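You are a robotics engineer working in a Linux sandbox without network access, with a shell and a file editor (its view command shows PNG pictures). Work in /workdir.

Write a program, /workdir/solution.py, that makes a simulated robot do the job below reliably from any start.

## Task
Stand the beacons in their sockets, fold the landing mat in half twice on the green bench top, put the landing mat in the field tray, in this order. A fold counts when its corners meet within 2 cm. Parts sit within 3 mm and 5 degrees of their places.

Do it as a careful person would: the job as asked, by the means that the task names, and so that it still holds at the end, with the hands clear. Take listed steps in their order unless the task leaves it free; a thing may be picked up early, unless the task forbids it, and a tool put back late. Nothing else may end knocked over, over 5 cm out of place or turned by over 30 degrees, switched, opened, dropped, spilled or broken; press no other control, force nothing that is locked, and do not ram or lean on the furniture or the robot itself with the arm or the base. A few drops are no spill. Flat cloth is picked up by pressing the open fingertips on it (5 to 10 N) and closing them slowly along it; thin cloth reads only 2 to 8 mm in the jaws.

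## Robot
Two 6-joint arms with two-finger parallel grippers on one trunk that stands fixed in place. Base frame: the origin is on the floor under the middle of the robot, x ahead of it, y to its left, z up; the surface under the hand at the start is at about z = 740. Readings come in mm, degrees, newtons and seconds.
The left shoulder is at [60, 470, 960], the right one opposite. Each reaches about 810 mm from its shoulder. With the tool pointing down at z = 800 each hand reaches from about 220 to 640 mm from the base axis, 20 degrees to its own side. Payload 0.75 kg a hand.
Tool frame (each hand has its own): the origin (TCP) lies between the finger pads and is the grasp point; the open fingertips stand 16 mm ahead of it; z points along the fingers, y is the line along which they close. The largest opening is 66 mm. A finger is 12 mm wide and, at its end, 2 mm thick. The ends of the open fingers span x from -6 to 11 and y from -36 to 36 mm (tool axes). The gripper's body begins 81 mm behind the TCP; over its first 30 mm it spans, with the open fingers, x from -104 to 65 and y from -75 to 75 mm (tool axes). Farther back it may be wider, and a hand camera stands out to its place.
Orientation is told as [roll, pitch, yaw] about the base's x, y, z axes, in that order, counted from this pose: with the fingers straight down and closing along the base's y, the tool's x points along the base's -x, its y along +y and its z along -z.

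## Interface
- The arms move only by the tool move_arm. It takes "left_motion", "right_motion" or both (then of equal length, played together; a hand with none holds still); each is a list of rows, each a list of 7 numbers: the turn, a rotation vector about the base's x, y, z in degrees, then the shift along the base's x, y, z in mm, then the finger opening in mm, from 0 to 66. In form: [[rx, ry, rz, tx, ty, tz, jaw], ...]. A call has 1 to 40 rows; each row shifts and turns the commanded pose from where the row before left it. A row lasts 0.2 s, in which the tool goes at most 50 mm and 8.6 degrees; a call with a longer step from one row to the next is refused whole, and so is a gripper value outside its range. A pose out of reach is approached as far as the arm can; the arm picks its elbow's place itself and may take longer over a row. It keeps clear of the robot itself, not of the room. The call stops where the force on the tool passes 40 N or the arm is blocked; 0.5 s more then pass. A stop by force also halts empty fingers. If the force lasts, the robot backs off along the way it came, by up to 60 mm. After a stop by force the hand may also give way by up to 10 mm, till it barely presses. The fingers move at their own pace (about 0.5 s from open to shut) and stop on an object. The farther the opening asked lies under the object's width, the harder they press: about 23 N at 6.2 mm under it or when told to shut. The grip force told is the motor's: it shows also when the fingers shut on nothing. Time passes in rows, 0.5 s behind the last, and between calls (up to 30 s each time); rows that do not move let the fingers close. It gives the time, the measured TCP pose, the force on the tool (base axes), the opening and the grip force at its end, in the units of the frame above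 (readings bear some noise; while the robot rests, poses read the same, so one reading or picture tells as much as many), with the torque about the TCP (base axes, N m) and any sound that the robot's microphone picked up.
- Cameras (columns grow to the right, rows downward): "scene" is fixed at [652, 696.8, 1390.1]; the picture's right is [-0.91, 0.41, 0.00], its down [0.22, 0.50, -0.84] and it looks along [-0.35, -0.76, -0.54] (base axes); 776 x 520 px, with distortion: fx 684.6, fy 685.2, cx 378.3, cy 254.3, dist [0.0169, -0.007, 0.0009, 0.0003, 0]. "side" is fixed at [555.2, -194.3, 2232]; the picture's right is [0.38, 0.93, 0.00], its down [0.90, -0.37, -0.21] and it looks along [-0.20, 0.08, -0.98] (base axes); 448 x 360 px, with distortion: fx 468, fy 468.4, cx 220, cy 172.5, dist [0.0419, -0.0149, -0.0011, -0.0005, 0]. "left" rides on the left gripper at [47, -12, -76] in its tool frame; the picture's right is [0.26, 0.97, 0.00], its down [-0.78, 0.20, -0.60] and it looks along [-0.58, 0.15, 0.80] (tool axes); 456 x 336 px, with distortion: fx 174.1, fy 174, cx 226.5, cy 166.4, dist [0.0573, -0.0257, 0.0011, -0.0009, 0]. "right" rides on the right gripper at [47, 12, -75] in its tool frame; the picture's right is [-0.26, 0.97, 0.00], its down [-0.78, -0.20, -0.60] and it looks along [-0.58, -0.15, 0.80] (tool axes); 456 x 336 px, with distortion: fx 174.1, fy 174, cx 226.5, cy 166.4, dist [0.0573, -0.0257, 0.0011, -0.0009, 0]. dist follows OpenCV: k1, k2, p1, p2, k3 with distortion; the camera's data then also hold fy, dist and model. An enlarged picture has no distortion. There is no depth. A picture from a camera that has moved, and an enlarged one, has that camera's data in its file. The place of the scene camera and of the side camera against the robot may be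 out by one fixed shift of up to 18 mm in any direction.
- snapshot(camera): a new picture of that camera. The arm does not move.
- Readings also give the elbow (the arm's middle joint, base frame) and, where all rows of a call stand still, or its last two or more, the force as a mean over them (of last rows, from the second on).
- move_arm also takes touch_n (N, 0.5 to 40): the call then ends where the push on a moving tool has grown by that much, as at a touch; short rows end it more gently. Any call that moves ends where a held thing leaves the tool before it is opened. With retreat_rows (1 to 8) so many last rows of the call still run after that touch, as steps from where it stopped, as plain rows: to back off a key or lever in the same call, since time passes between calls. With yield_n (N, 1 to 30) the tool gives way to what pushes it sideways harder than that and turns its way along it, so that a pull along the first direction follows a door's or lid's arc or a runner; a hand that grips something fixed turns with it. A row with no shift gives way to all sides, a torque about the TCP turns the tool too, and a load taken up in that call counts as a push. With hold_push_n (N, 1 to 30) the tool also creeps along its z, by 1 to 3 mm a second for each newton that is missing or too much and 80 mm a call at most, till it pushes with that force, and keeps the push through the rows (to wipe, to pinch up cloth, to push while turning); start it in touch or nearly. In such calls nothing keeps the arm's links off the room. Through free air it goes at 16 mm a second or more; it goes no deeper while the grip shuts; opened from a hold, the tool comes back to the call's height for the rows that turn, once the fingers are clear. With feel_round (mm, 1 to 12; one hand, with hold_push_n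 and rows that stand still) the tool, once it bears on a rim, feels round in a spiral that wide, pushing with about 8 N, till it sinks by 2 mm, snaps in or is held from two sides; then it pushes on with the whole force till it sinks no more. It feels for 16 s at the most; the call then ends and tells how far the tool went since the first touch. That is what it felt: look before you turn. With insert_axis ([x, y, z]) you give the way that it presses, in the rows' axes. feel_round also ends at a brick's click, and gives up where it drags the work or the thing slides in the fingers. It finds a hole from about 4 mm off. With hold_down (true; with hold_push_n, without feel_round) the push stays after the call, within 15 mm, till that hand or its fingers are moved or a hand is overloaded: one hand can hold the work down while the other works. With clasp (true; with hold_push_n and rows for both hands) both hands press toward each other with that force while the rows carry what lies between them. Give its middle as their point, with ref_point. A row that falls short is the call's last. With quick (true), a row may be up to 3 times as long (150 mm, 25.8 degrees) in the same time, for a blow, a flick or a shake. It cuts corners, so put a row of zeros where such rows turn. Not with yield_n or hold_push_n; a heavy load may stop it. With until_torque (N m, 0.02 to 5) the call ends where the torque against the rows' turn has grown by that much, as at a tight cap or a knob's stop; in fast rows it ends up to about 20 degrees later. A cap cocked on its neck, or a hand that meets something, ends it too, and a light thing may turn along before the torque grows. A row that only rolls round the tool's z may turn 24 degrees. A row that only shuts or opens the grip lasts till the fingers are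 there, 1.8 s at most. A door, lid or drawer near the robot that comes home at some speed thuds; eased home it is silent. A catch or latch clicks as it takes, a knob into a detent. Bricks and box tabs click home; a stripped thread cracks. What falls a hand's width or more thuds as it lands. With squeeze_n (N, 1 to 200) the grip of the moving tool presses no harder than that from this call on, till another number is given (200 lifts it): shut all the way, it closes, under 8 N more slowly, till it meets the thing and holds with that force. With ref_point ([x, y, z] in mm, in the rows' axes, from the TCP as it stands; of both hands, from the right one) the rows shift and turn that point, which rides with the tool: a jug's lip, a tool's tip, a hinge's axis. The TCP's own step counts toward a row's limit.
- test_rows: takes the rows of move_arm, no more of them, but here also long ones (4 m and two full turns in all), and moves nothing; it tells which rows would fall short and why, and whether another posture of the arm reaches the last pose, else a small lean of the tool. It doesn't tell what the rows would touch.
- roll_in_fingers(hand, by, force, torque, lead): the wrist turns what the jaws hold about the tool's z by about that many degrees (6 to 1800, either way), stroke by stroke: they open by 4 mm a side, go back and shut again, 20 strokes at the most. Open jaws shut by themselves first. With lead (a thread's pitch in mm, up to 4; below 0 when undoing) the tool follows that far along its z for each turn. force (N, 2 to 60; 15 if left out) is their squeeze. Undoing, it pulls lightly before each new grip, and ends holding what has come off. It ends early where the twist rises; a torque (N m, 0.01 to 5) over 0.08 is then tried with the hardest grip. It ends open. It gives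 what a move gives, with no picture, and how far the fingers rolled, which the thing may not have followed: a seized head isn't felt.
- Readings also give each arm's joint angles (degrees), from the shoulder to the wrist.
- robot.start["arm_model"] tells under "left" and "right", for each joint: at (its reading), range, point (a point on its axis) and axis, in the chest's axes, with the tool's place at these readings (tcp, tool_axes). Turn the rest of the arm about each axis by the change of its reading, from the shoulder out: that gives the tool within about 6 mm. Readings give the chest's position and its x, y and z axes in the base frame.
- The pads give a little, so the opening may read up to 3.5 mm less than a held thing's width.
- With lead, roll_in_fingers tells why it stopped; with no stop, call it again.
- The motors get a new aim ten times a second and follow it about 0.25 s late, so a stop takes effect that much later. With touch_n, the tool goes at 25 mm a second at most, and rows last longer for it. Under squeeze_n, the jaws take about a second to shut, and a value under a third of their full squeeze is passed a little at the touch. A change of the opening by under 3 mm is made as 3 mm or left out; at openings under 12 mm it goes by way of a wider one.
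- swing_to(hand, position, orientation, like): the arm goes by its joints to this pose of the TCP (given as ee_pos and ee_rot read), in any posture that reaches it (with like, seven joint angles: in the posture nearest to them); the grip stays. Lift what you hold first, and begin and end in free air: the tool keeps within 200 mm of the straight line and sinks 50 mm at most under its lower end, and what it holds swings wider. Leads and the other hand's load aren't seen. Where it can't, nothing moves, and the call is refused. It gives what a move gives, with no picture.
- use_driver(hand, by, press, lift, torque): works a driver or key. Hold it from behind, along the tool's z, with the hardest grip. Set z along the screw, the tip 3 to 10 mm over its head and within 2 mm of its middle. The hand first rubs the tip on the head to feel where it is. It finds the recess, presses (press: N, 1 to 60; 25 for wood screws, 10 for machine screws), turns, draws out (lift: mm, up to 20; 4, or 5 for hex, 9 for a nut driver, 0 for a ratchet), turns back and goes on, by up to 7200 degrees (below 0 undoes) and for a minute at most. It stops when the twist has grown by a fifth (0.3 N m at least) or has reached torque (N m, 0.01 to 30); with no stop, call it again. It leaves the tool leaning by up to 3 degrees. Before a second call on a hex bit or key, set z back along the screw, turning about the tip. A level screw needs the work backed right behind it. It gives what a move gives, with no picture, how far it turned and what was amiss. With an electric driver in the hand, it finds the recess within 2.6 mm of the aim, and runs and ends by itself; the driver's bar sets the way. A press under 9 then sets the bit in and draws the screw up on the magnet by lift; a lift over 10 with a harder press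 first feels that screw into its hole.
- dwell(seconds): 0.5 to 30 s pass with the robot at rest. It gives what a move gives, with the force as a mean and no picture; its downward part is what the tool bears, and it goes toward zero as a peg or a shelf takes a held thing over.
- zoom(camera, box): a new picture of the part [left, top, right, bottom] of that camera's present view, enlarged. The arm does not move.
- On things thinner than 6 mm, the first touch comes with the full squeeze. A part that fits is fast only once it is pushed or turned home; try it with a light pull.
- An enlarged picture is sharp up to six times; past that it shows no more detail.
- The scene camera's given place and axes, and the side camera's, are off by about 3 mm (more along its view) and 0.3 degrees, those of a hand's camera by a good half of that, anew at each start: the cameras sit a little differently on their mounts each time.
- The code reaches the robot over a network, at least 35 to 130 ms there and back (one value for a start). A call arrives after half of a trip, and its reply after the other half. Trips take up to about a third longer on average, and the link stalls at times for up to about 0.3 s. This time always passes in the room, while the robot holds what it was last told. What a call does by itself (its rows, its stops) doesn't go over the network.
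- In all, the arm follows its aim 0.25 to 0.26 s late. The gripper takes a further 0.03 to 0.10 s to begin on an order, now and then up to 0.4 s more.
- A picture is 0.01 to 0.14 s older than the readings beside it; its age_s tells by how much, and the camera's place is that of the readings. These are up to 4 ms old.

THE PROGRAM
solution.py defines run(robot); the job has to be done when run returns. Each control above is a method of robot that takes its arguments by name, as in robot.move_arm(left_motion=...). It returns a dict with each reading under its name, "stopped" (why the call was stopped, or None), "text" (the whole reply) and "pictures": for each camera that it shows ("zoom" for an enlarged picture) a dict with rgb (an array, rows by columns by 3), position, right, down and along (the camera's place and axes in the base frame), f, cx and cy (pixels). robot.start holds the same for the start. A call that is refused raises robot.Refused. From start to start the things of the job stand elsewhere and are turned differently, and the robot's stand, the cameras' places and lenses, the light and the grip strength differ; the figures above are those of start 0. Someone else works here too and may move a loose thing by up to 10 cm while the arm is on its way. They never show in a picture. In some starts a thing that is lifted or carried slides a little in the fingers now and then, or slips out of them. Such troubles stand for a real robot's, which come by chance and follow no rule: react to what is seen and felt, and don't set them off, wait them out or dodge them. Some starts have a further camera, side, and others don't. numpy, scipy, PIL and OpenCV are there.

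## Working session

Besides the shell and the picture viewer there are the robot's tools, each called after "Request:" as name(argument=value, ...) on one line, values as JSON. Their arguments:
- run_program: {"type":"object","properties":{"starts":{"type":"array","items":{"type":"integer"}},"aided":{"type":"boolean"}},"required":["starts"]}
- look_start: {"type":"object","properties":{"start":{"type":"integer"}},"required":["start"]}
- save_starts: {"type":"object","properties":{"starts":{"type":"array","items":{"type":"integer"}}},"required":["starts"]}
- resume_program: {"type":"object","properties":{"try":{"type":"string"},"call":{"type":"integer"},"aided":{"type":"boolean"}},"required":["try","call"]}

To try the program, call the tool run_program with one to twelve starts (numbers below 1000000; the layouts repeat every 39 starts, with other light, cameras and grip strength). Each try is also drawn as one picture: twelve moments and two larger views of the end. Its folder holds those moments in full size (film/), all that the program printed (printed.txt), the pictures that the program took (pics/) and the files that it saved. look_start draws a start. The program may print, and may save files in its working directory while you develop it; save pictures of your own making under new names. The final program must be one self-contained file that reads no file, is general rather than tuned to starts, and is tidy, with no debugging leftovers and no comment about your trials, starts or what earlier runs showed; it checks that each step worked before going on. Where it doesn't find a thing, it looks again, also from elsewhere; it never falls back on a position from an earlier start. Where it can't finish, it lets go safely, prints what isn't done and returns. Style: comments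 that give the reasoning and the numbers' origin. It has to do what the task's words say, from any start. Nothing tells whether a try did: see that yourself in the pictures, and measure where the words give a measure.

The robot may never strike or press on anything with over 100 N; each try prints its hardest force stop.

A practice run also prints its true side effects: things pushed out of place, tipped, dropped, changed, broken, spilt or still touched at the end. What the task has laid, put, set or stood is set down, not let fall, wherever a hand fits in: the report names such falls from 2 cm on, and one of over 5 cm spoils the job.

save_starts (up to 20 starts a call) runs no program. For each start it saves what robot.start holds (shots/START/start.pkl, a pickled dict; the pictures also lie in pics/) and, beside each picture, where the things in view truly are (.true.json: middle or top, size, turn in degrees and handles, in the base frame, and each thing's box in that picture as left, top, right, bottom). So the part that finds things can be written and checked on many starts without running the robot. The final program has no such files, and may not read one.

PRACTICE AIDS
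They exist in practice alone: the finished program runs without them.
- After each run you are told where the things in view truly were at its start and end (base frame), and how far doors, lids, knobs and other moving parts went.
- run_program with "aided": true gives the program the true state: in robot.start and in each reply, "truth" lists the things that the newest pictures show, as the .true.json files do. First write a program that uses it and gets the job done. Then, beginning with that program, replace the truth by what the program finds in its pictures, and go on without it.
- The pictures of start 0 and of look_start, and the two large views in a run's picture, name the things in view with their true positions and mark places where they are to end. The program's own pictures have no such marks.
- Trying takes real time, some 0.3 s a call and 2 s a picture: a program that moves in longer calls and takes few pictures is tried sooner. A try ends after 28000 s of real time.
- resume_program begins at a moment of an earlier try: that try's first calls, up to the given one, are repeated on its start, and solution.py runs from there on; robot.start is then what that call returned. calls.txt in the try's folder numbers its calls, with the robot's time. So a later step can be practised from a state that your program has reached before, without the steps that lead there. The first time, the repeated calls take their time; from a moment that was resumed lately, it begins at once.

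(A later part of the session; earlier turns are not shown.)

Request:
run_program(starts=[195,197,199,203,205,207,213,216,218,223,224,233], aided=true)

```text
start 195: the program ran to its end; ended at 262 s after 265 calls; force stops 0; side effects: none; picture: runs/050_start195/film.png
truly, at the start (base frame, mm): landing beacon middle [463.0, -194.0, 769.0], turned 178.0 degrees; landing beacon middle [345.0, -174.0, 769.0], turned -137.0 degrees; landing beacon middle [533.0, -145.0, 769.0], turned -57.0 degrees; landing mat middle [437.0, 200.0, 746.0], its own corners [[235.0, 317.0, 740.0], [302.0, -12.0, 751.0], [563.0, 222.0, 741.0], [589.0, 385.0, 740.0]], 82% lying open; green bench top top [548.0, -120.0, 740.0], turned -90.0 degrees; field tray top [426.0, -445.0, 744.0], turned -90.0 degrees; field tray middle [399.0, -445.0, 754.0], turned -90.0 degrees
truly, at the end (base frame, mm): landing beacon middle [274.0, -446.0, 773.0], turned 178.0 degrees; landing beacon middle [273.0, -518.0, 773.0], turned -136.0 degrees; landing beacon middle [273.0, -374.0, 773.0], turned -58.0 degrees; landing mat middle [379.0, -28.0, 747.0], its own corners [[296.0, 22.0, 744.0], [318.0, 11.0, 745.0], [350.0, -67.0, 751.0], [328.0, 40.0, 741.0]], 19% lying open; green bench top top [548.0, -120.0, 740.0], turned -90.0 degrees; field tray top [426.0, -445.0, 744.0], turned -90.0 degrees; field tray middle [399.0, -445.0, 754.0], turned -90.0 degrees
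Trying again: the beacon is no longer where it stood
Stopped, because lost layer
Not done: the second fold; putting the mat in the tray; seeing that the beacons still stand

start 197: the program ran to its end; ended at 386 s after 412 calls; force stops 0; side effects: none; picture: runs/050_start197/film.png
truly, at the start (base frame, mm): landing beacon middle [331.0, -243.0, 769.0], turned 90.0 degrees; landing beacon middle [415.0, -256.0, 769.0], turned 14.0 degrees; landing beacon middle [470.0, -159.0, 769.0], turned 15.0 degrees; landing mat middle [445.0, 72.0, 746.0], its own corners [[263.0, 219.0, 740.0], [279.0, -117.0, 753.0], [573.0, 75.0, 741.0], [623.0, 231.0, 740.0]], 80% lying open; green bench top top [548.0, -120.0, 740.0], turned -90.0 degrees; field tray top [426.0, -445.0, 744.0], turned -90.0 degrees; field tray middle [399.0, -445.0, 754.0], turned -90.0 degrees
truly, at the end (base frame, mm): landing beacon middle [272.0, -445.0, 773.0], turned 78.0 degrees; landing beacon middle [272.0, -518.0, 773.0], turned 14.0 degrees; landing beacon middle [273.0, -374.0, 773.0], turned 14.0 degrees; landing mat middle [414.0, -448.0, 749.0], its own corners [[354.0, -427.0, 754.0], [368.0, -399.0, 755.0], [372.0, -396.0, 763.0], [366.0, -423.0, 744.0]], 15% lying open; green bench top top [548.0, -120.0, 740.0], turned -90.0 degrees; field tray top [425.0, -445.0, 744.0], turned -90.0 degrees; field tray middle [398.0, -445.0, 754.0], turned -90.0 degrees
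Trying again: the beacon is no longer where it stood
Trying again: the beacon is not in the fingers
Trying again: a hand did not get to the mat
Done: the beacons stand, and the folded mat lies in the tray.

start 199: the program ran to its end; ended at 325 s after 312 calls; force stops 0; side effects: none; picture: runs/050_start199/film.png
truly, at the start (base frame, mm): landing beacon middle [278.0, -213.0, 769.0], turned -107.0 degrees; landing beacon middle [379.0, -223.0, 769.0], turned 135.0 degrees; landing beacon middle [469.0, -201.0, 769.0], turned -175.0 degrees; landing mat middle [437.0, 97.0, 746.0], its own corners [[242.0, 228.0, 740.0], [289.0, -107.0, 751.0], [562.0, 111.0, 741.0], [599.0, 272.0, 740.0]], 82% lying open; green bench top top [548.0, -170.0, 740.0], turned -90.0 degrees; field tray top [426.0, -495.0, 744.0], turned -90.0 degrees; field tray middle [399.0, -495.0, 754.0], turned -90.0 degrees
truly, at the end (base frame, mm): landing beacon middle [274.0, -568.0, 773.0], turned -107.0 degrees; landing beacon middle [274.0, -495.0, 773.0], turned 135.0 degrees; landing beacon middle [273.0, -424.0, 773.0], turned -175.0 degrees; landing mat middle [409.0, -498.0, 749.0], its own corners [[343.0, -442.0, 748.0], [346.0, -451.0, 769.0], [352.0, -451.0, 761.0], [359.0, -448.0, 745.0]], 16% lying open; green bench top top [548.0, -170.0, 740.0], turned -90.0 degrees; field tray top [426.0, -495.0, 744.0], turned -90.0 degrees; field tray middle [399.0, -495.0, 754.0], turned -90.0 degrees
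Done: the beacons stand, and the folded mat lies in the tray.

start 203: the program ran to its end; ended at 319 s after 338 calls; force stops 0; side effects: none; picture: runs/050_start203/film.png
truly, at the start (base frame, mm): landing beacon middle [452.0, -133.0, 769.0], turned 43.0 degrees; landing beacon middle [564.0, -270.0, 769.0], turned -85.0 degrees; landing beacon middle [298.0, -267.0, 769.0], turned 37.0 degrees; landing mat middle [443.0, 89.0, 746.0], its own corners [[257.0, 231.0, 740.0], [283.0, -105.0, 752.0], [570.0, 95.0, 741.0], [616.0, 253.0, 740.0]], 82% lying open; green bench top top [548.0, -120.0, 740.0], turned -90.0 degrees; field tray top [426.0, -445.0, 744.0], turned -90.0 degrees; field tray middle [399.0, -445.0, 754.0], turned -90.0 degrees
truly, at the end (base frame, mm): landing beacon middle [274.0, -372.0, 773.0], turned 45.0 degrees; landing beacon middle [274.0, -444.0, 773.0], turned -84.0 degrees; landing beacon middle [274.0, -517.0, 773.0], turned 37.0 degrees; landing mat middle [414.0, -452.0, 750.0], its own corners [[380.0, -400.0, 756.0], [377.0, -379.0, 744.0], [356.0, -414.0, 753.0], [372.0, -403.0, 749.0]], 16% lying open; green bench top top [548.0, -120.0, 740.0], turned -90.0 degrees; field tray top [427.0, -445.0, 744.0], turned -90.0 degrees; field tray middle [400.0, -445.0, 754.0], turned -90.0 degrees
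Done: the beacons stand, and the folded mat lies in the tray.

start 205: the program ran to its end; ended at 318 s after 333 calls; force stops 0; side effects: none; picture: runs/050_start205/film.png
truly, at the start (base frame, mm): landing beacon middle [255.0, -115.0, 769.0], turned 94.0 degrees; landing beacon middle [442.0, -183.0, 769.0], turned -176.0 degrees; landing beacon middle [318.0, -227.0, 769.0], turned -79.0 degrees; landing mat middle [477.0, 141.0, 746.0], its own corners [[345.0, 335.0, 740.0], [264.0, 8.0, 752.0], [601.0, 107.0, 741.0], [693.0, 244.0, 740.0]], 82% lying open; green bench top top [548.0, -120.0, 740.0], turned -90.0 degrees; field tray top [426.0, -445.0, 744.0], turned -90.0 degrees; field tray middle [399.0, -445.0, 754.0], turned -90.0 degrees
truly, at the end (base frame, mm): landing beacon middle [274.0, -376.0, 773.0], turned 96.0 degrees; landing beacon middle [275.0, -448.0, 773.0], turned -175.0 degrees; landing beacon middle [275.0, -520.0, 773.0], turned -77.0 degrees; landing mat middle [422.0, -463.0, 750.0], its own corners [[367.0, -399.0, 744.0], [357.0, -401.0, 764.0], [356.0, -406.0, 748.0], [375.0, -414.0, 744.0]], 16% lying open; green bench top top [548.0, -120.0, 740.0], turned -90.0 degrees; field tray top [427.0, -446.0, 744.0], turned -89.0 degrees; field tray middle [400.0, -446.0, 754.0], turned -89.0 degrees
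Done: the beacons stand, and the folded mat lies in the tray.

start 207: the program ran to its end; ended at 354 s after 348 calls; force stops 2, the hardest at 40 N; side effects: none; picture: runs/050_start207/film.png
truly, at the start (base frame, mm): landing beacon middle [507.0, -319.0, 769.0], turned 130.0 degrees; landing beacon middle [622.0, -275.0, 769.0], turned -75.0 degrees; landing beacon middle [505.0, -183.0, 769.0], turned 117.0 degrees; landing mat middle [377.0, 101.0, 746.0], its own corners [[201.0, 255.0, 740.0], [204.0, -82.0, 752.0], [505.0, 99.0, 741.0], [561.0, 255.0, 740.0]], 80% lying open; green bench top top [548.0, -170.0, 740.0], turned -90.0 degrees; field tray top [426.0, -495.0, 744.0], turned -90.0 degrees; field tray middle [399.0, -495.0, 754.0], turned -90.0 degrees
truly, at the end (base frame, mm): landing beacon middle [277.0, -578.0, 773.0], turned 133.0 degrees; landing beacon middle [273.0, -433.0, 773.0], turned -87.0 degrees; landing beacon middle [275.0, -507.0, 773.0], turned 119.0 degrees; landing mat middle [387.0, 46.0, 749.0], its own corners [[293.0, 47.0, 740.0], [411.0, 39.0, 778.0], [405.0, 39.0, 752.0], [356.0, 97.0, 742.0]], 12% lying open; green bench top top [548.0, -170.0, 740.0], turned -90.0 degrees; field tray top [427.0, -502.0, 744.0], turned -89.0 degrees; field tray middle [401.0, -503.0, 754.0], turned -89.0 degrees
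Stopped, because lost layer
Not done: the second fold; putting the mat in the tray; seeing that the beacons still stand

start 213: the program ran to its end; ended at 372 s after 354 calls; force stops 1, the hardest at 45 N; side effects: none; picture: runs/050_start213/film.png
truly, at the start (base frame, mm): landing beacon middle [400.0, -185.0, 769.0], turned 49.0 degrees; landing beacon middle [471.0, -207.0, 769.0], turned -140.0 degrees; landing beacon middle [638.0, -199.0, 769.0], turned 74.0 degrees; landing mat middle [429.0, 180.0, 746.0], its own corners [[315.0, 384.0, 740.0], [204.0, 67.0, 753.0], [548.0, 135.0, 741.0], [653.0, 262.0, 740.0]], 81% lying open; green bench top top [548.0, -120.0, 740.0], turned -90.0 degrees; field tray top [426.0, -445.0, 744.0], turned -90.0 degrees; field tray middle [399.0, -445.0, 754.0], turned -90.0 degrees
truly, at the end (base frame, mm): landing beacon middle [276.0, -514.0, 773.0], turned 48.0 degrees; landing beacon middle [277.0, -441.0, 773.0], turned -139.0 degrees; landing beacon middle [278.0, -369.0, 773.0], turned 54.0 degrees; landing mat middle [421.0, -440.0, 751.0], its own corners [[353.0, -481.0, 750.0], [397.0, -327.0, 777.0], [333.0, -383.0, 764.0], [396.0, -477.0, 744.0]], 20% lying open; green bench top top [548.0, -120.0, 740.0], turned -90.0 degrees; field tray top [430.0, -443.0, 744.0], turned -90.0 degrees; field tray middle [403.0, -442.0, 754.0], turned -90.0 degrees
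Done: the beacons stand, and the folded mat lies in the tray.

start 216: the program ran to its end; ended at 388 s after 386 calls; force stops 6, the hardest at 115 N; side effects: none; picture: runs/050_start216/film.png
truly, at the start (base frame, mm): landing beacon middle [500.0, -187.0, 769.0], turned 93.0 degrees; landing beacon middle [564.0, -182.0, 769.0], turned -140.0 degrees; landing beacon middle [487.0, -261.0, 769.0], turned -71.0 degrees; landing mat middle [423.0, 203.0, 746.0], its own corners [[257.0, 369.0, 740.0], [239.0, 32.0, 753.0], [551.0, 193.0, 741.0], [616.0, 344.0, 740.0]], 81% lying open; green bench top top [548.0, -120.0, 740.0], turned -90.0 degrees; field tray top [426.0, -445.0, 744.0], turned -90.0 degrees; field tray middle [399.0, -445.0, 754.0], turned -90.0 degrees
truly, at the end (base frame, mm): landing beacon middle [275.0, -445.0, 773.0], turned 103.0 degrees; landing beacon middle [274.0, -374.0, 773.0], turned -140.0 degrees; landing beacon middle [274.0, -517.0, 773.0], turned -102.0 degrees; landing mat middle [416.0, -466.0, 751.0], its own corners [[375.0, -408.0, 751.0], [369.0, -423.0, 769.0], [358.0, -414.0, 757.0], [382.0, -413.0, 745.0]], 13% lying open; green bench top top [548.0, -120.0, 740.0], turned -90.0 degrees; field tray top [427.0, -445.0, 744.0], turned -90.0 degrees; field tray middle [400.0, -445.0, 754.0], turned -90.0 degrees
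Done: the beacons stand, and the folded mat lies in the tray.

start 218: the program ran to its end; ended at 247 s after 243 calls; force stops 0; side effects: none; picture: runs/050_start218/film.png
truly, at the start (base frame, mm): landing beacon middle [296.0, -259.0, 769.0], turned -76.0 degrees; landing beacon middle [518.0, -220.0, 769.0], turned -179.0 degrees; landing beacon middle [343.0, -118.0, 769.0], turned -164.0 degrees; landing mat middle [433.0, 146.0, 746.0], its own corners [[212.0, 223.0, 740.0], [341.0, -88.0, 752.0], [551.0, 192.0, 741.0], [547.0, 355.0, 740.0]], 82% lying open; green bench top top [548.0, -120.0, 740.0], turned -90.0 degrees; field tray top [426.0, -445.0, 744.0], turned -90.0 degrees; field tray middle [399.0, -445.0, 754.0], turned -90.0 degrees
truly, at the end (base frame, mm): landing beacon middle [273.0, -519.0, 773.0], turned -76.0 degrees; landing beacon middle [273.0, -447.0, 773.0], turned -179.0 degrees; landing beacon middle [273.0, -374.0, 773.0], turned -165.0 degrees; landing mat middle [430.0, 59.0, 750.0], its own corners [[347.0, 102.0, 746.0], [428.0, 19.0, 766.0], [363.0, 57.0, 764.0], [346.0, 74.0, 740.0]], 17% lying open; green bench top top [548.0, -120.0, 740.0], turned -90.0 degrees; field tray top [426.0, -446.0, 744.0], turned -90.0 degrees; field tray middle [399.0, -446.0, 754.0], turned -90.0 degrees
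Stopped, because lost layer
Not done: the second fold; putting the mat in the tray; seeing that the beacons still stand

start 223: the program ran to its end; ended at 339 s after 334 calls; force stops 0; side effects: none; picture: runs/050_start223/film.png
truly, at the start (base frame, mm): landing beacon middle [490.0, -182.0, 769.0], turned -99.0 degrees; landing beacon middle [465.0, -249.0, 769.0], turned 84.0 degrees; landing beacon middle [346.0, -250.0, 769.0], turned 37.0 degrees; landing mat middle [423.0, 162.0, 746.0], its own corners [[202.0, 240.0, 740.0], [329.0, -72.0, 752.0], [542.0, 207.0, 741.0], [537.0, 372.0, 740.0]], 82% lying open; green bench top top [548.0, -120.0, 740.0], turned -90.0 degrees; field tray top [426.0, -445.0, 744.0], turned -90.0 degrees; field tray middle [399.0, -445.0, 754.0], turned -90.0 degrees
truly, at the end (base frame, mm): landing beacon middle [274.0, -372.0, 773.0], turned -99.0 degrees; landing beacon middle [273.0, -444.0, 773.0], turned 54.0 degrees; landing beacon middle [273.0, -517.0, 773.0], turned 38.0 degrees; landing mat middle [394.0, -15.0, 747.0], its own corners [[323.0, -58.0, 740.0], [350.0, 3.0, 748.0], [375.0, 14.0, 742.0], [335.0, -81.0, 743.0]], 16% lying open; green bench top top [548.0, -120.0, 740.0], turned -90.0 degrees; field tray top [426.0, -445.0, 744.0], turned -90.0 degrees; field tray middle [399.0, -445.0, 754.0], turned -90.0 degrees
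Trying again: a hand did not get to the mat
Stopped, because lost layer
Not done: the second fold; putting the mat in the tray; seeing that the beacons still stand

start 224: the program ran to its end; ended at 319 s after 309 calls; force stops 0; side effects: none; picture: runs/050_start224/film.png
truly, at the start (base frame, mm): landing beacon middle [286.0, -241.0, 769.0], turned -70.0 degrees; landing beacon middle [449.0, -238.0, 769.0], turned 136.0 degrees; landing beacon middle [536.0, -140.0, 769.0], turned -163.0 degrees; landing mat middle [466.0, 183.0, 746.0], its own corners [[334.0, 375.0, 740.0], [253.0, 49.0, 753.0], [589.0, 150.0, 741.0], [682.0, 286.0, 740.0]], 81% lying open; green bench top top [548.0, -120.0, 740.0], turned -90.0 degrees; field tray top [426.0, -445.0, 744.0], turned -90.0 degrees; field tray middle [399.0, -445.0, 754.0], turned -90.0 degrees
truly, at the end (base frame, mm): landing beacon middle [273.0, -517.0, 773.0], turned -70.0 degrees; landing beacon middle [274.0, -445.0, 773.0], turned 136.0 degrees; landing beacon middle [274.0, -373.0, 773.0], turned -163.0 degrees; landing mat middle [407.0, -448.0, 750.0], its own corners [[339.0, -397.0, 751.0], [356.0, -424.0, 752.0], [349.0, -405.0, 758.0], [344.0, -398.0, 744.0]], 17% lying open; green bench top top [548.0, -120.0, 740.0], turned -90.0 degrees; field tray top [426.0, -445.0, 744.0], turned -90.0 degrees; field tray middle [399.0, -445.0, 754.0], turned -90.0 degrees
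Done: the beacons stand, and the folded mat lies in the tray.

start 233: the program ran to its end; ended at 359 s after 338 calls; force stops 0; side effects: none; picture: runs/050_start233/film.png
truly, at the start (base frame, mm): landing beacon middle [330.0, -351.0, 769.0], turned -96.0 degrees; landing beacon middle [505.0, -340.0, 769.0], turned -62.0 degrees; landing beacon middle [472.0, -124.0, 769.0], turned 8.0 degrees; landing mat middle [395.0, 24.0, 746.0], its own corners [[238.0, 198.0, 740.0], [202.0, -137.0, 752.0], [521.0, 8.0, 741.0], [595.0, 154.0, 740.0]], 81% lying open; green bench top top [548.0, -220.0, 740.0], turned -90.0 degrees; field tray top [426.0, -545.0, 744.0], turned -90.0 degrees; field tray middle [399.0, -545.0, 754.0], turned -90.0 degrees
truly, at the end (base frame, mm): landing beacon middle [274.0, -611.0, 773.0], turned -104.0 degrees; landing beacon middle [275.0, -540.0, 773.0], turned -73.0 degrees; landing beacon middle [277.0, -467.0, 773.0], turned 18.0 degrees; landing mat middle [409.0, -23.0, 750.0], its own corners [[355.0, -63.0, 748.0], [373.0, 13.0, 742.0], [372.0, 17.0, 742.0], [331.0, -87.0, 743.0]], 18% lying open; green bench top top [548.0, -220.0, 740.0], turned -90.0 degrees; field tray top [428.0, -541.0, 744.0], turned -91.0 degrees; field tray middle [401.0, -541.0, 754.0], turned -91.0 degrees
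Trying again: the beacon is not in the fingers
Trying again: a hand did not get to the mat
Stopped, because lost layer
Not done: the second fold; putting the mat in the tray; seeing that the beacons still stand
```

```bash
cd /workdir; for d in runs/050_start*; do echo "== $d"; grep -E '^(SWING|FOLD1|F2 holds|  DOWN|  CLOSE|  SHUT|UNDER|REPINCH|DRAWN|F2=|L[12]=|IN=|TROUBLE|GAVE)|N;|force' $d/log.txt | cut -c1-175; done
```

```text
== runs/050_start195
TROUBLE the beacon is no longer where it stood
FOLD1 err [-11, -9, 8] [0, 1, 1] open 0.45
F2 holds [[334, -102], [459, -99]] [28, 0] [-2, -2] gap 23 spare [15, 39] stand 48
  DOWN [[-16, 315, 6], [-21, -28, 1], [-21, -28, 0], [-4, 325, 0]] tips [338, -79, 0] spread 353
  SHUT 1.9 [[-21, 279, 2], [-8, -4, 1], [-20, -3, 0], [-8, 290, 0]] tips [340, -77, 0] spread 295
UNDER 0.20 [[-7, -4, 0], [-16, -17, -28]]
DRAWN [[310, 37, 8], [331, -191, 140], [328, -203, 123], [337, 57, 3]] tips [[341, -183, 140], [456, -171, 156]] far 286 open 0.32
F2= [[-27, 21, 4], [-5, 10, 5], [27, -69, 11], [5, 39, 1]] at [332, 3] spread 110 flat 110 open 0.19
GAVE UP lost layer
== runs/050_start197
TROUBLE the beacon is no longer where it stood
TROUBLE the beacon is not in the fingers
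FOLD1 err [2, -12, 11] [2, 1, 1] open 0.43
F2 holds [[324, -113], [437, -113]] [28, -12] [-6, -1] gap 23 spare [14, 32] stand 38
  DOWN [[-12, 302, 15], [-27, -27, 1], [-29, -28, 0], [-15, 310, 2]] tips [330, -87, 0] spread 339
  SHUT 2.0 [[-22, 269, 13], [-22, -26, 1], [-24, -39, 2], [-29, 275, 0]] tips [334, -86, 0] spread 313
UNDER 0.61 [[-21, -24, -2], [-12, -36, -43]]
REPINCH
TROUBLE a hand did not get to the mat
SWING [72.1, 70.8, 0.0, 12.1, -26.6, 87.5, 64.0]
F2 holds [[341, -131], [454, -92]] [40, 0] [-15, 5] gap 31 spare [17, 40] stand 45
  DOWN [[-43, 278, 13], [-13, -28, 4], [-28, -19, 0], [-44, 287, 0]] tips [350, -112, 0] spread 316
  SHUT 2.2 [[-57, 233, 13], [-9, -3, 3], [-10, -19, 2], [-56, 243, 0]] tips [359, -110, 1] spread 266
UNDER 0.00 [[-9, -2, 2], [-11, -18, -1]]
DRAWN [[314, -14, 14], [362, -184, 140], [362, -201, 141], [329, 6, 0]] tips [[372, -181, 139], [457, -127, 147]] far 252 open 0.22
F2= [[-12, -2, 12], [3, -2, 15], [11, -8, 5], [-2, 12, 0]] at [341, -23] spread 25 flat 24 open 0.15
L1= [[-14, -1, 12], [4, -4, 14], [9, -8, 5], [1, 13, 0]] at [337, -31] spread 25 flat 24 open 0.15
  DOWN [[-89, 58, 12], [-71, 56, 14], [-66, 53, 5], [-74, 72, 0]] tips [413, -89, 0] spread 25
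  SHUT 2.5 [[-84, 40, 12], [-67, 37, 14], [-64, 32, 7], [-68, 53, 0]] tips [412, -86, 0] spread 24
IN= [[-16, -18, 14], [14, 17, 14], [5, 13, 14], [-3, -12, 4]] at [368, -413] spread 46 flat 46 open 0.15
L2= [[-11, -16, 14], [3, 12, 15], [7, 15, 23], [1, -12, 4]] at [364, -416] spread 37 flat 36 open 0.15
== runs/050_start199
SWING [57.5, 53.9, 0.0, 11.2, 0.2, 115.7, 57.4]
FOLD1 err [1, -9, 12] [-2, -6, 0] open 0.43
F2 holds [[325, -104], [441, -100]] [28, -8] [-3, -3] gap 23 spare [17, 32] stand 39
  DOWN [[-8, 312, 11], [-26, -32, 0], [-20, -25, 0], [-9, 319, 1]] tips [335, -85, 0] spread 352
  SHUT 2.0 [[-19, 276, 11], [-25, -16, 0], [-17, -1, 1], [-23, 279, 0]] tips [340, -84, 1] spread 295
UNDER 0.00 [[-24, -14, -3], [-17, -1, 1]]
DRAWN [[309, 31, 12], [317, -204, 146], [323, -191, 146], [311, 30, 2]] tips [[337, -182, 138], [443, -160, 155]] far 264 open 0.28
F2= [[-5, 3, 11], [4, 0, 19], [4, 0, 10], [-3, -3, 1]] at [312, 21] spread 19 flat 10 open 0.19
L1= [[-2, 4, 12], [-3, 0, 27], [2, -3, 19], [4, -1, 2]] at [311, 20] spread 26 flat 8 open 0.19
  DOWN [[-72, 114, 11], [-72, 114, 28], [-68, 109, 20], [-68, 108, 1]] tips [382, -88, -2] spread 28
  SHUT 2.0 [[-71, 89, 11], [-71, 89, 28], [-67, 80, 19], [-65, 85, 2]] tips [382, -85, -1] spread 27
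IN= [[-7, 4, 9], [3, 8, 33], [2, -7, 24], [3, -6, 5]] at [360, -439] spread 31 flat 15 open 0.16
L2= [[-7, 6, 8], [-4, -3, 29], [2, -3, 21], [9, 0, 5]] at [353, -446] spread 27 flat 17 open 0.16
== runs/050_start203
FOLD1 err [14, 3, 0] [17, -6, 0] open 0.42
F2 holds [[315, -104], [434, -119]] [24, -12] [-5, -5] gap 24 spare [19, 39] stand 34
  DOWN [[33, 310, 2], [0, -16, 0], [-23, -7, 0], [18, 306, 1]] tips [316, -99, 0] spread 327
  SHUT 1.8 [[13, 277, 3], [12, -11, 0], [-21, 4, 0], [0, 273, 0]] tips [322, -101, 0] spread 288
UNDER 0.00 [[15, -7, -2], [-22, 5, 0]]
DRAWN [[319, 35, 4], [336, -196, 145], [300, -186, 142], [312, 32, 1]] tips [[319, -185, 145], [434, -153, 154]] far 259 open 0.27
F2= [[-4, 16, 1], [25, -22, 8], [-7, 2, 11], [-15, 3, 2]] at [322, 6] spread 48 flat 48 open 0.18
L1= [[3, 20, 9], [13, -30, 18], [-12, 1, 12], [-4, 8, 2]] at [326, 17] spread 52 flat 51 open 0.17
  DOWN [[-62, 113, 9], [-49, 67, 11], [-76, 95, 12], [-69, 103, 2]] tips [391, -75, -1] spread 48
  SHUT 2.1 [[-56, 94, 11], [-46, 42, 11], [-72, 70, 10], [-64, 86, 3]] tips [390, -72, -1] spread 53
IN= [[8, 0, 12], [12, 27, 13], [-17, -21, 16], [-2, -5, 7]] at [375, -401] spread 57 flat 57 open 0.17
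L2= [[9, -1, 16], [6, 20, 4], [-15, -15, 13], [1, -4, 9]] at [370, -404] spread 42 flat 41 open 0.16
== runs/050_start205
FOLD1 err [-1, -2, 0] [-2, 8, 1] open 0.43
F2 holds [[310, -119], [435, -127]] [32, 0] [-7, -2] gap 28 spare [16, 75] stand 20
  DOWN [[-3, 326, 0], [-37, -16, 10], [-36, -25, 9], [-2, 327, 0]] tips [325, -99, 0] spread 354
  SHUT 1.9 [[-19, 288, 1], [-28, -8, 11], [-23, -10, 5], [-22, 290, 0]] tips [330, -98, 1] spread 301
UNDER 0.12 [[-28, -11, 7], [-23, -11, 3]]
DRAWN [[305, 50, 0], [301, -193, 148], [304, -191, 147], [305, 53, 1]] tips [[330, -182, 140], [433, -167, 151]] far 283 open 0.27
F2= [[2, 1, 0], [-5, 0, 15], [-5, -3, 4], [8, 1, 0]] at [299, 47] spread 20 flat 14 open 0.18
L1= [[4, 9, 0], [-9, -1, 20], [-9, -6, 0], [13, -3, 0]] at [288, 33] spread 30 flat 22 open 0.18
  DOWN [[-70, 119, 0], [-82, 111, 19], [-83, 108, 1], [-62, 108, 0]] tips [364, -77, -1] spread 28
  SHUT 2.1 [[-67, 102, 0], [-77, 92, 22], [-80, 89, 2], [-60, 90, 0]] tips [364, -74, -1] spread 28
IN= [[3, 7, 4], [-4, 1, 25], [-7, -1, 5], [8, -8, 4]] at [368, -403] spread 26 flat 17 open 0.16
L2= [[3, 6, 4], [-7, 4, 24], [-8, -1, 8], [11, -9, 4]] at [363, -404] spread 30 flat 22 open 0.16
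== runs/050_start207
FOLD1 err [-14, -9, 9] [-102, -75, 2] open 0.3
F2 holds [[343, -101], [442, -57]] [36, 0] [-10, -10] gap 21 spare [31, 20] stand 49
  DOWN [[36, 303, 9], [-28, -30, 1], [74, 55, 0], [58, 312, 3]] tips [350, -78, 0] spread 353
  SHUT 1.8 [[17, 272, 0], [-20, -2, 4], [69, 41, 0], [70, 289, 12]] tips [353, -76, 0] spread 305
UNDER 0.00 [[-21, 1, 3], [77, 28, -45]]
REPINCH
  DOWN [[-15, 259, 0], [4, -34, 0], [57, 35, 3], [39, 279, 11]] tips [380, -75, 0] spread 315
  SHUT 2.1 [[-39, 233, 0], [-2, -21, 6], [53, 16, 0], [13, 264, 9]] tips [386, -77, 1] spread 285
UNDER 0.00 [[1, -22, 12], [52, 37, -48]]
REPINCH
  DOWN [[-76, 205, 0], [29, -35, 5], [45, 32, 0], [-15, 252, 9]] tips [403, -76, 0] spread 290
  SHUT 2.1 [[-98, 166, 0], [48, -28, 0], [33, 33, 0], [-39, 219, 8]] tips [411, -74, 0] spread 262
  TEXT 10 rows: left joints allow a turn about the tool's z of: [250.0, 0.0] / right joints allow a turn about the tool's z of: [110.0, -180.0] / stops so far: 1, the hardest 
 320 t=334 l [397.7,-81.9,778.0] [-2.5,-38.1,-8.0] F[0,4,1] o2.1 g19 | r [445.8,-34.6,787.2] [4.9,-2.1,-9.7] F[-9,-11,2] o2.1 g20  stopped in row 3 (right hand): the force on 
DRAWN [[308, 51, 0], [446, -132, 3], [430, -103, 5], [364, 104, 5]] tips [[395, -113, 33], [439, -59, 32]] far 217 open 0.2
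  TEXT 11 rows: left joints allow a turn about the tool's z of: [250.0, -90.0] / right joints allow a turn about the tool's z of: [110.0, -170.0] / stops so far: 2, the hardes
 328 t=337 l [385.0,-102.7,804.0] [-13.1,-37.5,-1.7] F[-4,13,2] o2.1 g19 | r [439.4,-59.9,800.6] [0.9,-0.3,-9.9] F[4,4,2] o2.1 g20  stopped in row 3 (left hand): the force on 
F2= [[-73, -9, 0], [45, -16, 38], [39, -17, 13], [-10, 41, 2]] at [369, 57] spread 124 flat 118 open 0.12
GAVE UP lost layer
== runs/050_start213
FOLD1 err [-53, -15, 11] [35, -13, 1] open 0.36
F2 holds [[279, -112], [401, -148]] [20, -12] [-21, -16] gap 17 spare [32, 85] stand 9
  DOWN [[70, 217, 11], [3, -37, 0], [-41, -18, 0], [122, 230, 0]] tips [290, -85, 0] spread 297
  SHUT 1.9 [[48, 182, 22], [20, -65, 0], [-29, 8, 0], [100, 211, 1]] tips [295, -84, 0] spread 287
UNDER 0.00 [[17, -56, -8], [-28, 6, 0]]
DRAWN [[316, -50, 19], [296, -235, 139], [245, -178, 139], [362, -31, 0]] tips [[275, -184, 140], [383, -203, 156]] far 233 open 0.23
F2= [[-32, -14, 2], [37, -11, 14], [-16, 38, 5], [12, -14, 0]] at [357, -33] spread 72 flat 72 open 0.17
L1= [[-33, -15, 2], [37, -11, 11], [-15, 42, 11], [12, -15, 0]] at [358, -31] spread 74 flat 74 open 0.17
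  DOWN [[-58, 56, 2], [15, 62, 3], [-38, 113, 11], [-11, 52, 0]] tips [380, -99, 0] spread 73
  SHUT 2.1 [[-64, 43, 4], [6, 39, 3], [-48, 87, 3], [-17, 33, 0]] tips [380, -96, 1] spread 72
IN= [[-22, -66, 9], [41, 96, 37], [-41, 32, 23], [22, -62, 4]] at [373, -416] spread 176 flat 174 open 0.2
 320 t=332 r [397.3,-346.6,785.8] [-1.6,-0.3,-60.5] F[-2,-2,8] o64.5 g0  stopped in row 1 (right hand): the force on the tool passed its limit at 45 N (the readings are from a
L2= [[-17, -64, 10], [27, 90, 37], [-37, 34, 24], [26, -60, 4]] at [370, -416] spread 163 flat 160 open 0.2
== runs/050_start216
FOLD1 err [-6, -16, 12] [10, 9, 1] open 0.38
F2 holds [[332, -102], [453, -112]] [24, -12] [-4, -4] gap 26 spare [15, 20] stand 51
  DOWN [[12, 272, 10], [-11, -18, 1], [-22, -27, 0], [26, 285, 0]] tips [331, -82, 0] spread 315
  SHUT 1.9 [[13, 254, 5], [-3, 0, 8], [-15, 0, 1], [21, 264, 0]] tips [335, -84, 0] spread 267
UNDER 0.00 [[-3, 0, 8], [-16, 0, 1]]
DRAWN [[341, 17, 0], [328, -182, 146], [315, -185, 140], [350, 23, 0]] tips [[334, -182, 138], [453, -166, 153]] far 253 open 0.23
  TEXT 8 rows: left joints allow a turn about the tool's z of: [250.0, -100.0] / right joints allow a turn about the tool's z of: [130.0, -210.0] / stops so far: 1, the hardes
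 272 t=274 l [344.0,-158.3,892.1] [-31.8,-23.2,8.2] F[-4,11,0] o1.9 g20 | r [470.2,-156.5,897.5] [1.2,11.7,-3.9] F[11,7,1] o2.5 g21  stopped in row 4 (right hand): the force o
  TEXT 6 rows: left joints allow a turn about the tool's z of: [240.0, -100.0] / right joints allow a turn about the tool's z of: [130.0, -210.0] / stops so far: 2, the hardes
 273 t=275 l [344.7,-150.3,889.0] [-28.9,-23.4,7.1] F[2,-7,2] o1.9 g20 | r [472.6,-146.5,902.7] [3.7,11.4,-3.6] F[5,4,0] o2.5 g20  stopped in row 3 (right hand): the force on 
 274 t=277 l [353.3,-67.7,850.2] [-4.9,-23.2,-1.4] F[-1,0,0] o1.9 g20 | r [483.6,-70.5,874.8] [21.5,12.1,0.4] F[0,0,-1] o2.5 g21  stopped in row 6 (left hand): the force on th
 276 t=278 l [353.3,-67.9,850.2] [-4.9,-23.2,-1.4] F[6,-5,0] o1.9 g20 | r [483.6,-70.6,874.8] [21.4,12.1,0.4] F[0,4,0] o2.5 g20  stopped in row 3 (left hand): the force on the
  TEXT 4 rows: left joints allow a turn about the tool's z of: [240.0, -100.0] / right joints allow a turn about the tool's z of: [140.0, -210.0] / stops so far: 5, the hardes
 277 t=279 l [353.5,-66.8,848.1] [-4.7,-23.3,-1.4] F[4,-8,2] o1.9 g20 | r [483.7,-68.7,867.0] [21.5,12.2,0.3] F[0,1,0] o2.5 g20  stopped in row 3 (left hand): the force on the
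 278 t=281 l [353.7,-59.8,836.7] [-3.0,-23.4,-2.4] F[0,0,0] o1.9 g20 | r [484.6,-63.4,862.0] [22.7,11.9,0.8] F[-10,-6,-2] o2.5 g20  stopped in row 3 (left hand): the force on 
F2= [[-14, -2, 5], [11, -1, 27], [0, -2, 16], [3, 4, 0]] at [342, 2] spread 33 flat 25 open 0.16
L1= [[-9, 4, 7], [5, -9, 28], [-5, 1, 17], [10, 4, 0]] at [350, 12] spread 31 flat 19 open 0.15
  DOWN [[-80, 104, 7], [-64, 91, 30], [-74, 103, 19], [-61, 102, 0]] tips [420, -87, -1] spread 32
  SHUT 2.1 [[-69, 85, 9], [-62, 67, 27], [-72, 79, 18], [-55, 83, 0]] tips [420, -84, -1] spread 32
IN= [[1, 3, 14], [-2, -4, 29], [-13, 0, 20], [14, 2, 4]] at [377, -417] spread 31 flat 27 open 0.13
L2= [[4, 7, 11], [-2, -9, 29], [-13, 1, 17], [11, 2, 5]] at [373, -422] spread 29 flat 24 open 0.13
== runs/050_start218
FOLD1 err [-5, 10, 9] [31, -4, -8] open 0.42
F2 holds [[346, -97], [466, -52]] [20, 0] [-6, -6] gap 8 spare [12, 1] stand 71
  DOWN [[16, 301, 4], [6, -31, 12], [-24, -16, 40], [13, 284, 0]] tips [357, -72, 0] spread 333
  SHUT 1.6 [[6, 267, 5], [46, -38, 2], [-10, 2, 41], [6, 251, 0]] tips [362, -72, 0] spread 308
UNDER 0.00 [[55, -36, -7], [-10, 2, 41]]
DRAWN [[345, 115, 4], [423, -149, 54], [349, -123, 105], [345, 97, 0]] tips [[361, -134, 70], [443, -77, 66]] far 244 open 0.31
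F2= [[-24, 39, 6], [57, -44, 26], [-8, -6, 24], [-25, 11, 0]] at [375, 59] spread 118 flat 116 open 0.17
GAVE UP lost layer
== runs/050_start223
FOLD1 err [11, -5, 6] [-6, -4, 5] open 0.43
F2 holds [[325, -106], [454, -109]] [24, -8] [-8, -3] gap 22 spare [18, 29] stand 44
  DOWN [[17, 314, 6], [-23, -19, 10], [-17, -15, 0], [4, 317, 1]] tips [326, -88, 0] spread 338
  SHUT 2.0 [[5, 276, 1], [-11, 0, 16], [-17, -27, 0], [-10, 276, 3]] tips [333, -88, 1] spread 304
UNDER 0.60 [[-12, 0, 14], [2, -33, -44]]
REPINCH
TROUBLE a hand did not get to the mat
SWING [70.8, 70.7, 0.0, 13.9, -24.8, 85.0, 60.1]
F2 holds [[352, -132], [465, -92]] [40, 0] [-18, 2] gap 31 spare [17, 32] stand 54
  DOWN [[-43, 271, 1], [-29, -24, 15], [-34, -33, 0], [-54, 271, 2]] tips [368, -106, 0] spread 305
  SHUT 2.3 [[-38, 232, 1], [-23, -2, 13], [3, -17, 0], [-51, 229, 0]] tips [373, -104, 0] spread 253
UNDER 0.17 [[-23, -3, 12], [19, -19, -49]]
REPINCH
  DOWN [[-42, 229, 1], [17, -19, 19], [34, -11, 0], [-46, 231, 0]] tips [371, -121, 0] spread 259
  SHUT 2.1 [[-64, 194, 1], [12, -18, 18], [27, -11, 0], [-67, 189, 0]] tips [379, -119, 0] spread 226
UNDER 0.00 [[15, -17, 17], [27, -11, -5]]
DRAWN [[325, -64, 0], [402, -198, 166], [414, -190, 139], [327, -72, 0]] tips [[386, -183, 146], [474, -108, 145]] far 202 open 0.17
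F2= [[-23, -28, 0], [4, 34, 8], [29, 45, 2], [-11, -51, 3]] at [342, -34] spread 103 flat 103 open 0.16
GAVE UP lost layer
== runs/050_start224
FOLD1 err [0, -10, 9] [-4, 10, 4] open 0.45
F2 holds [[316, -99], [442, -114]] [20, -12] [-6, -6] gap 22 spare [21, 30] stand 41
  DOWN [[21, 308, 11], [-31, -16, 2], [-27, -26, 0], [20, 318, 2]] tips [321, -76, 0] spread 348
  SHUT 2.0 [[-6, 273, 7], [-10, -9, 2], [-18, -5, 0], [0, 284, 0]] tips [326, -77, 1] spread 294
UNDER 0.00 [[-12, -10, -1], [-18, -5, -3]]
DRAWN [[295, 30, 1], [308, -196, 147], [321, -214, 120], [306, 41, 7]] tips [[319, -184, 142], [437, -171, 156]] far 279 open 0.3
F2= [[-13, 4, 0], [12, -9, 13], [7, -5, 21], [-5, 10, 0]] at [312, 29] spread 31 flat 28 open 0.21
L1= [[-12, 8, 2], [9, -17, 8], [4, -1, 15], [-2, 10, 0]] at [310, 23] spread 33 flat 33 open 0.2
  DOWN [[-76, 125, 2], [-55, 101, 8], [-61, 118, 13], [-67, 127, 0]] tips [375, -92, -4] spread 33
  SHUT 2.0 [[-79, 102, 2], [-56, 76, 9], [-65, 86, 15], [-67, 107, 0]] tips [375, -90, -3] spread 35
IN= [[-11, 8, 8], [11, -16, 11], [2, -4, 18], [-3, 11, 5]] at [361, -408] spread 33 flat 33 open 0.18
L2= [[-8, 9, 11], [9, -19, 12], [2, 1, 18], [-3, 8, 4]] at [350, -416] spread 33 flat 33 open 0.17
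== runs/050_start233
TROUBLE the beacon is not in the fingers
FOLD1 err [24, -16, -3] [11, 2, -3] open 0.42
F2 holds [[337, -108], [461, -110]] [28, 0] [-7, -2] gap 20 spare [16, 45] stand 51
  DOWN [[17, 289, 16], [-23, -25, 2], [-35, -30, 5], [-8, 305, 18]] tips [350, -90, 0] spread 337
  SHUT 1.8 [[13, 260, 18], [-10, -3, 0], [-3, -13, 3], [-15, 271, 22]] tips [354, -88, 0] spread 285
UNDER 0.15 [[-16, -2, -5], [-1, -24, -47]]
REPINCH
TROUBLE a hand did not get to the mat
F2 holds [[363, -117], [476, -90]] [36, 0] [-14, 1] gap 25 spare [18, 22] stand 66
  DOWN [[3, 257, 17], [-17, -34, 0], [-22, -27, 0], [-27, 264, 20]] tips [371, -91, 0] spread 299
  SHUT 2.4 [[-5, 221, 16], [-9, -6, 0], [-12, -9, 0], [-36, 227, 16]] tips [375, -87, 0] spread 238
UNDER 0.01 [[-10, -4, -4], [-10, -6, -6]]
DRAWN [[357, -57, 15], [375, -198, 167], [376, -199, 165], [328, -62, 8]] tips [[381, -186, 160], [485, -153, 153]] far 213 open 0.18
F2= [[-3, -33, 8], [15, 43, 2], [14, 47, 2], [-27, -57, 3]] at [357, -29] spread 112 flat 112 open 0.18
GAVE UP lost layer
```

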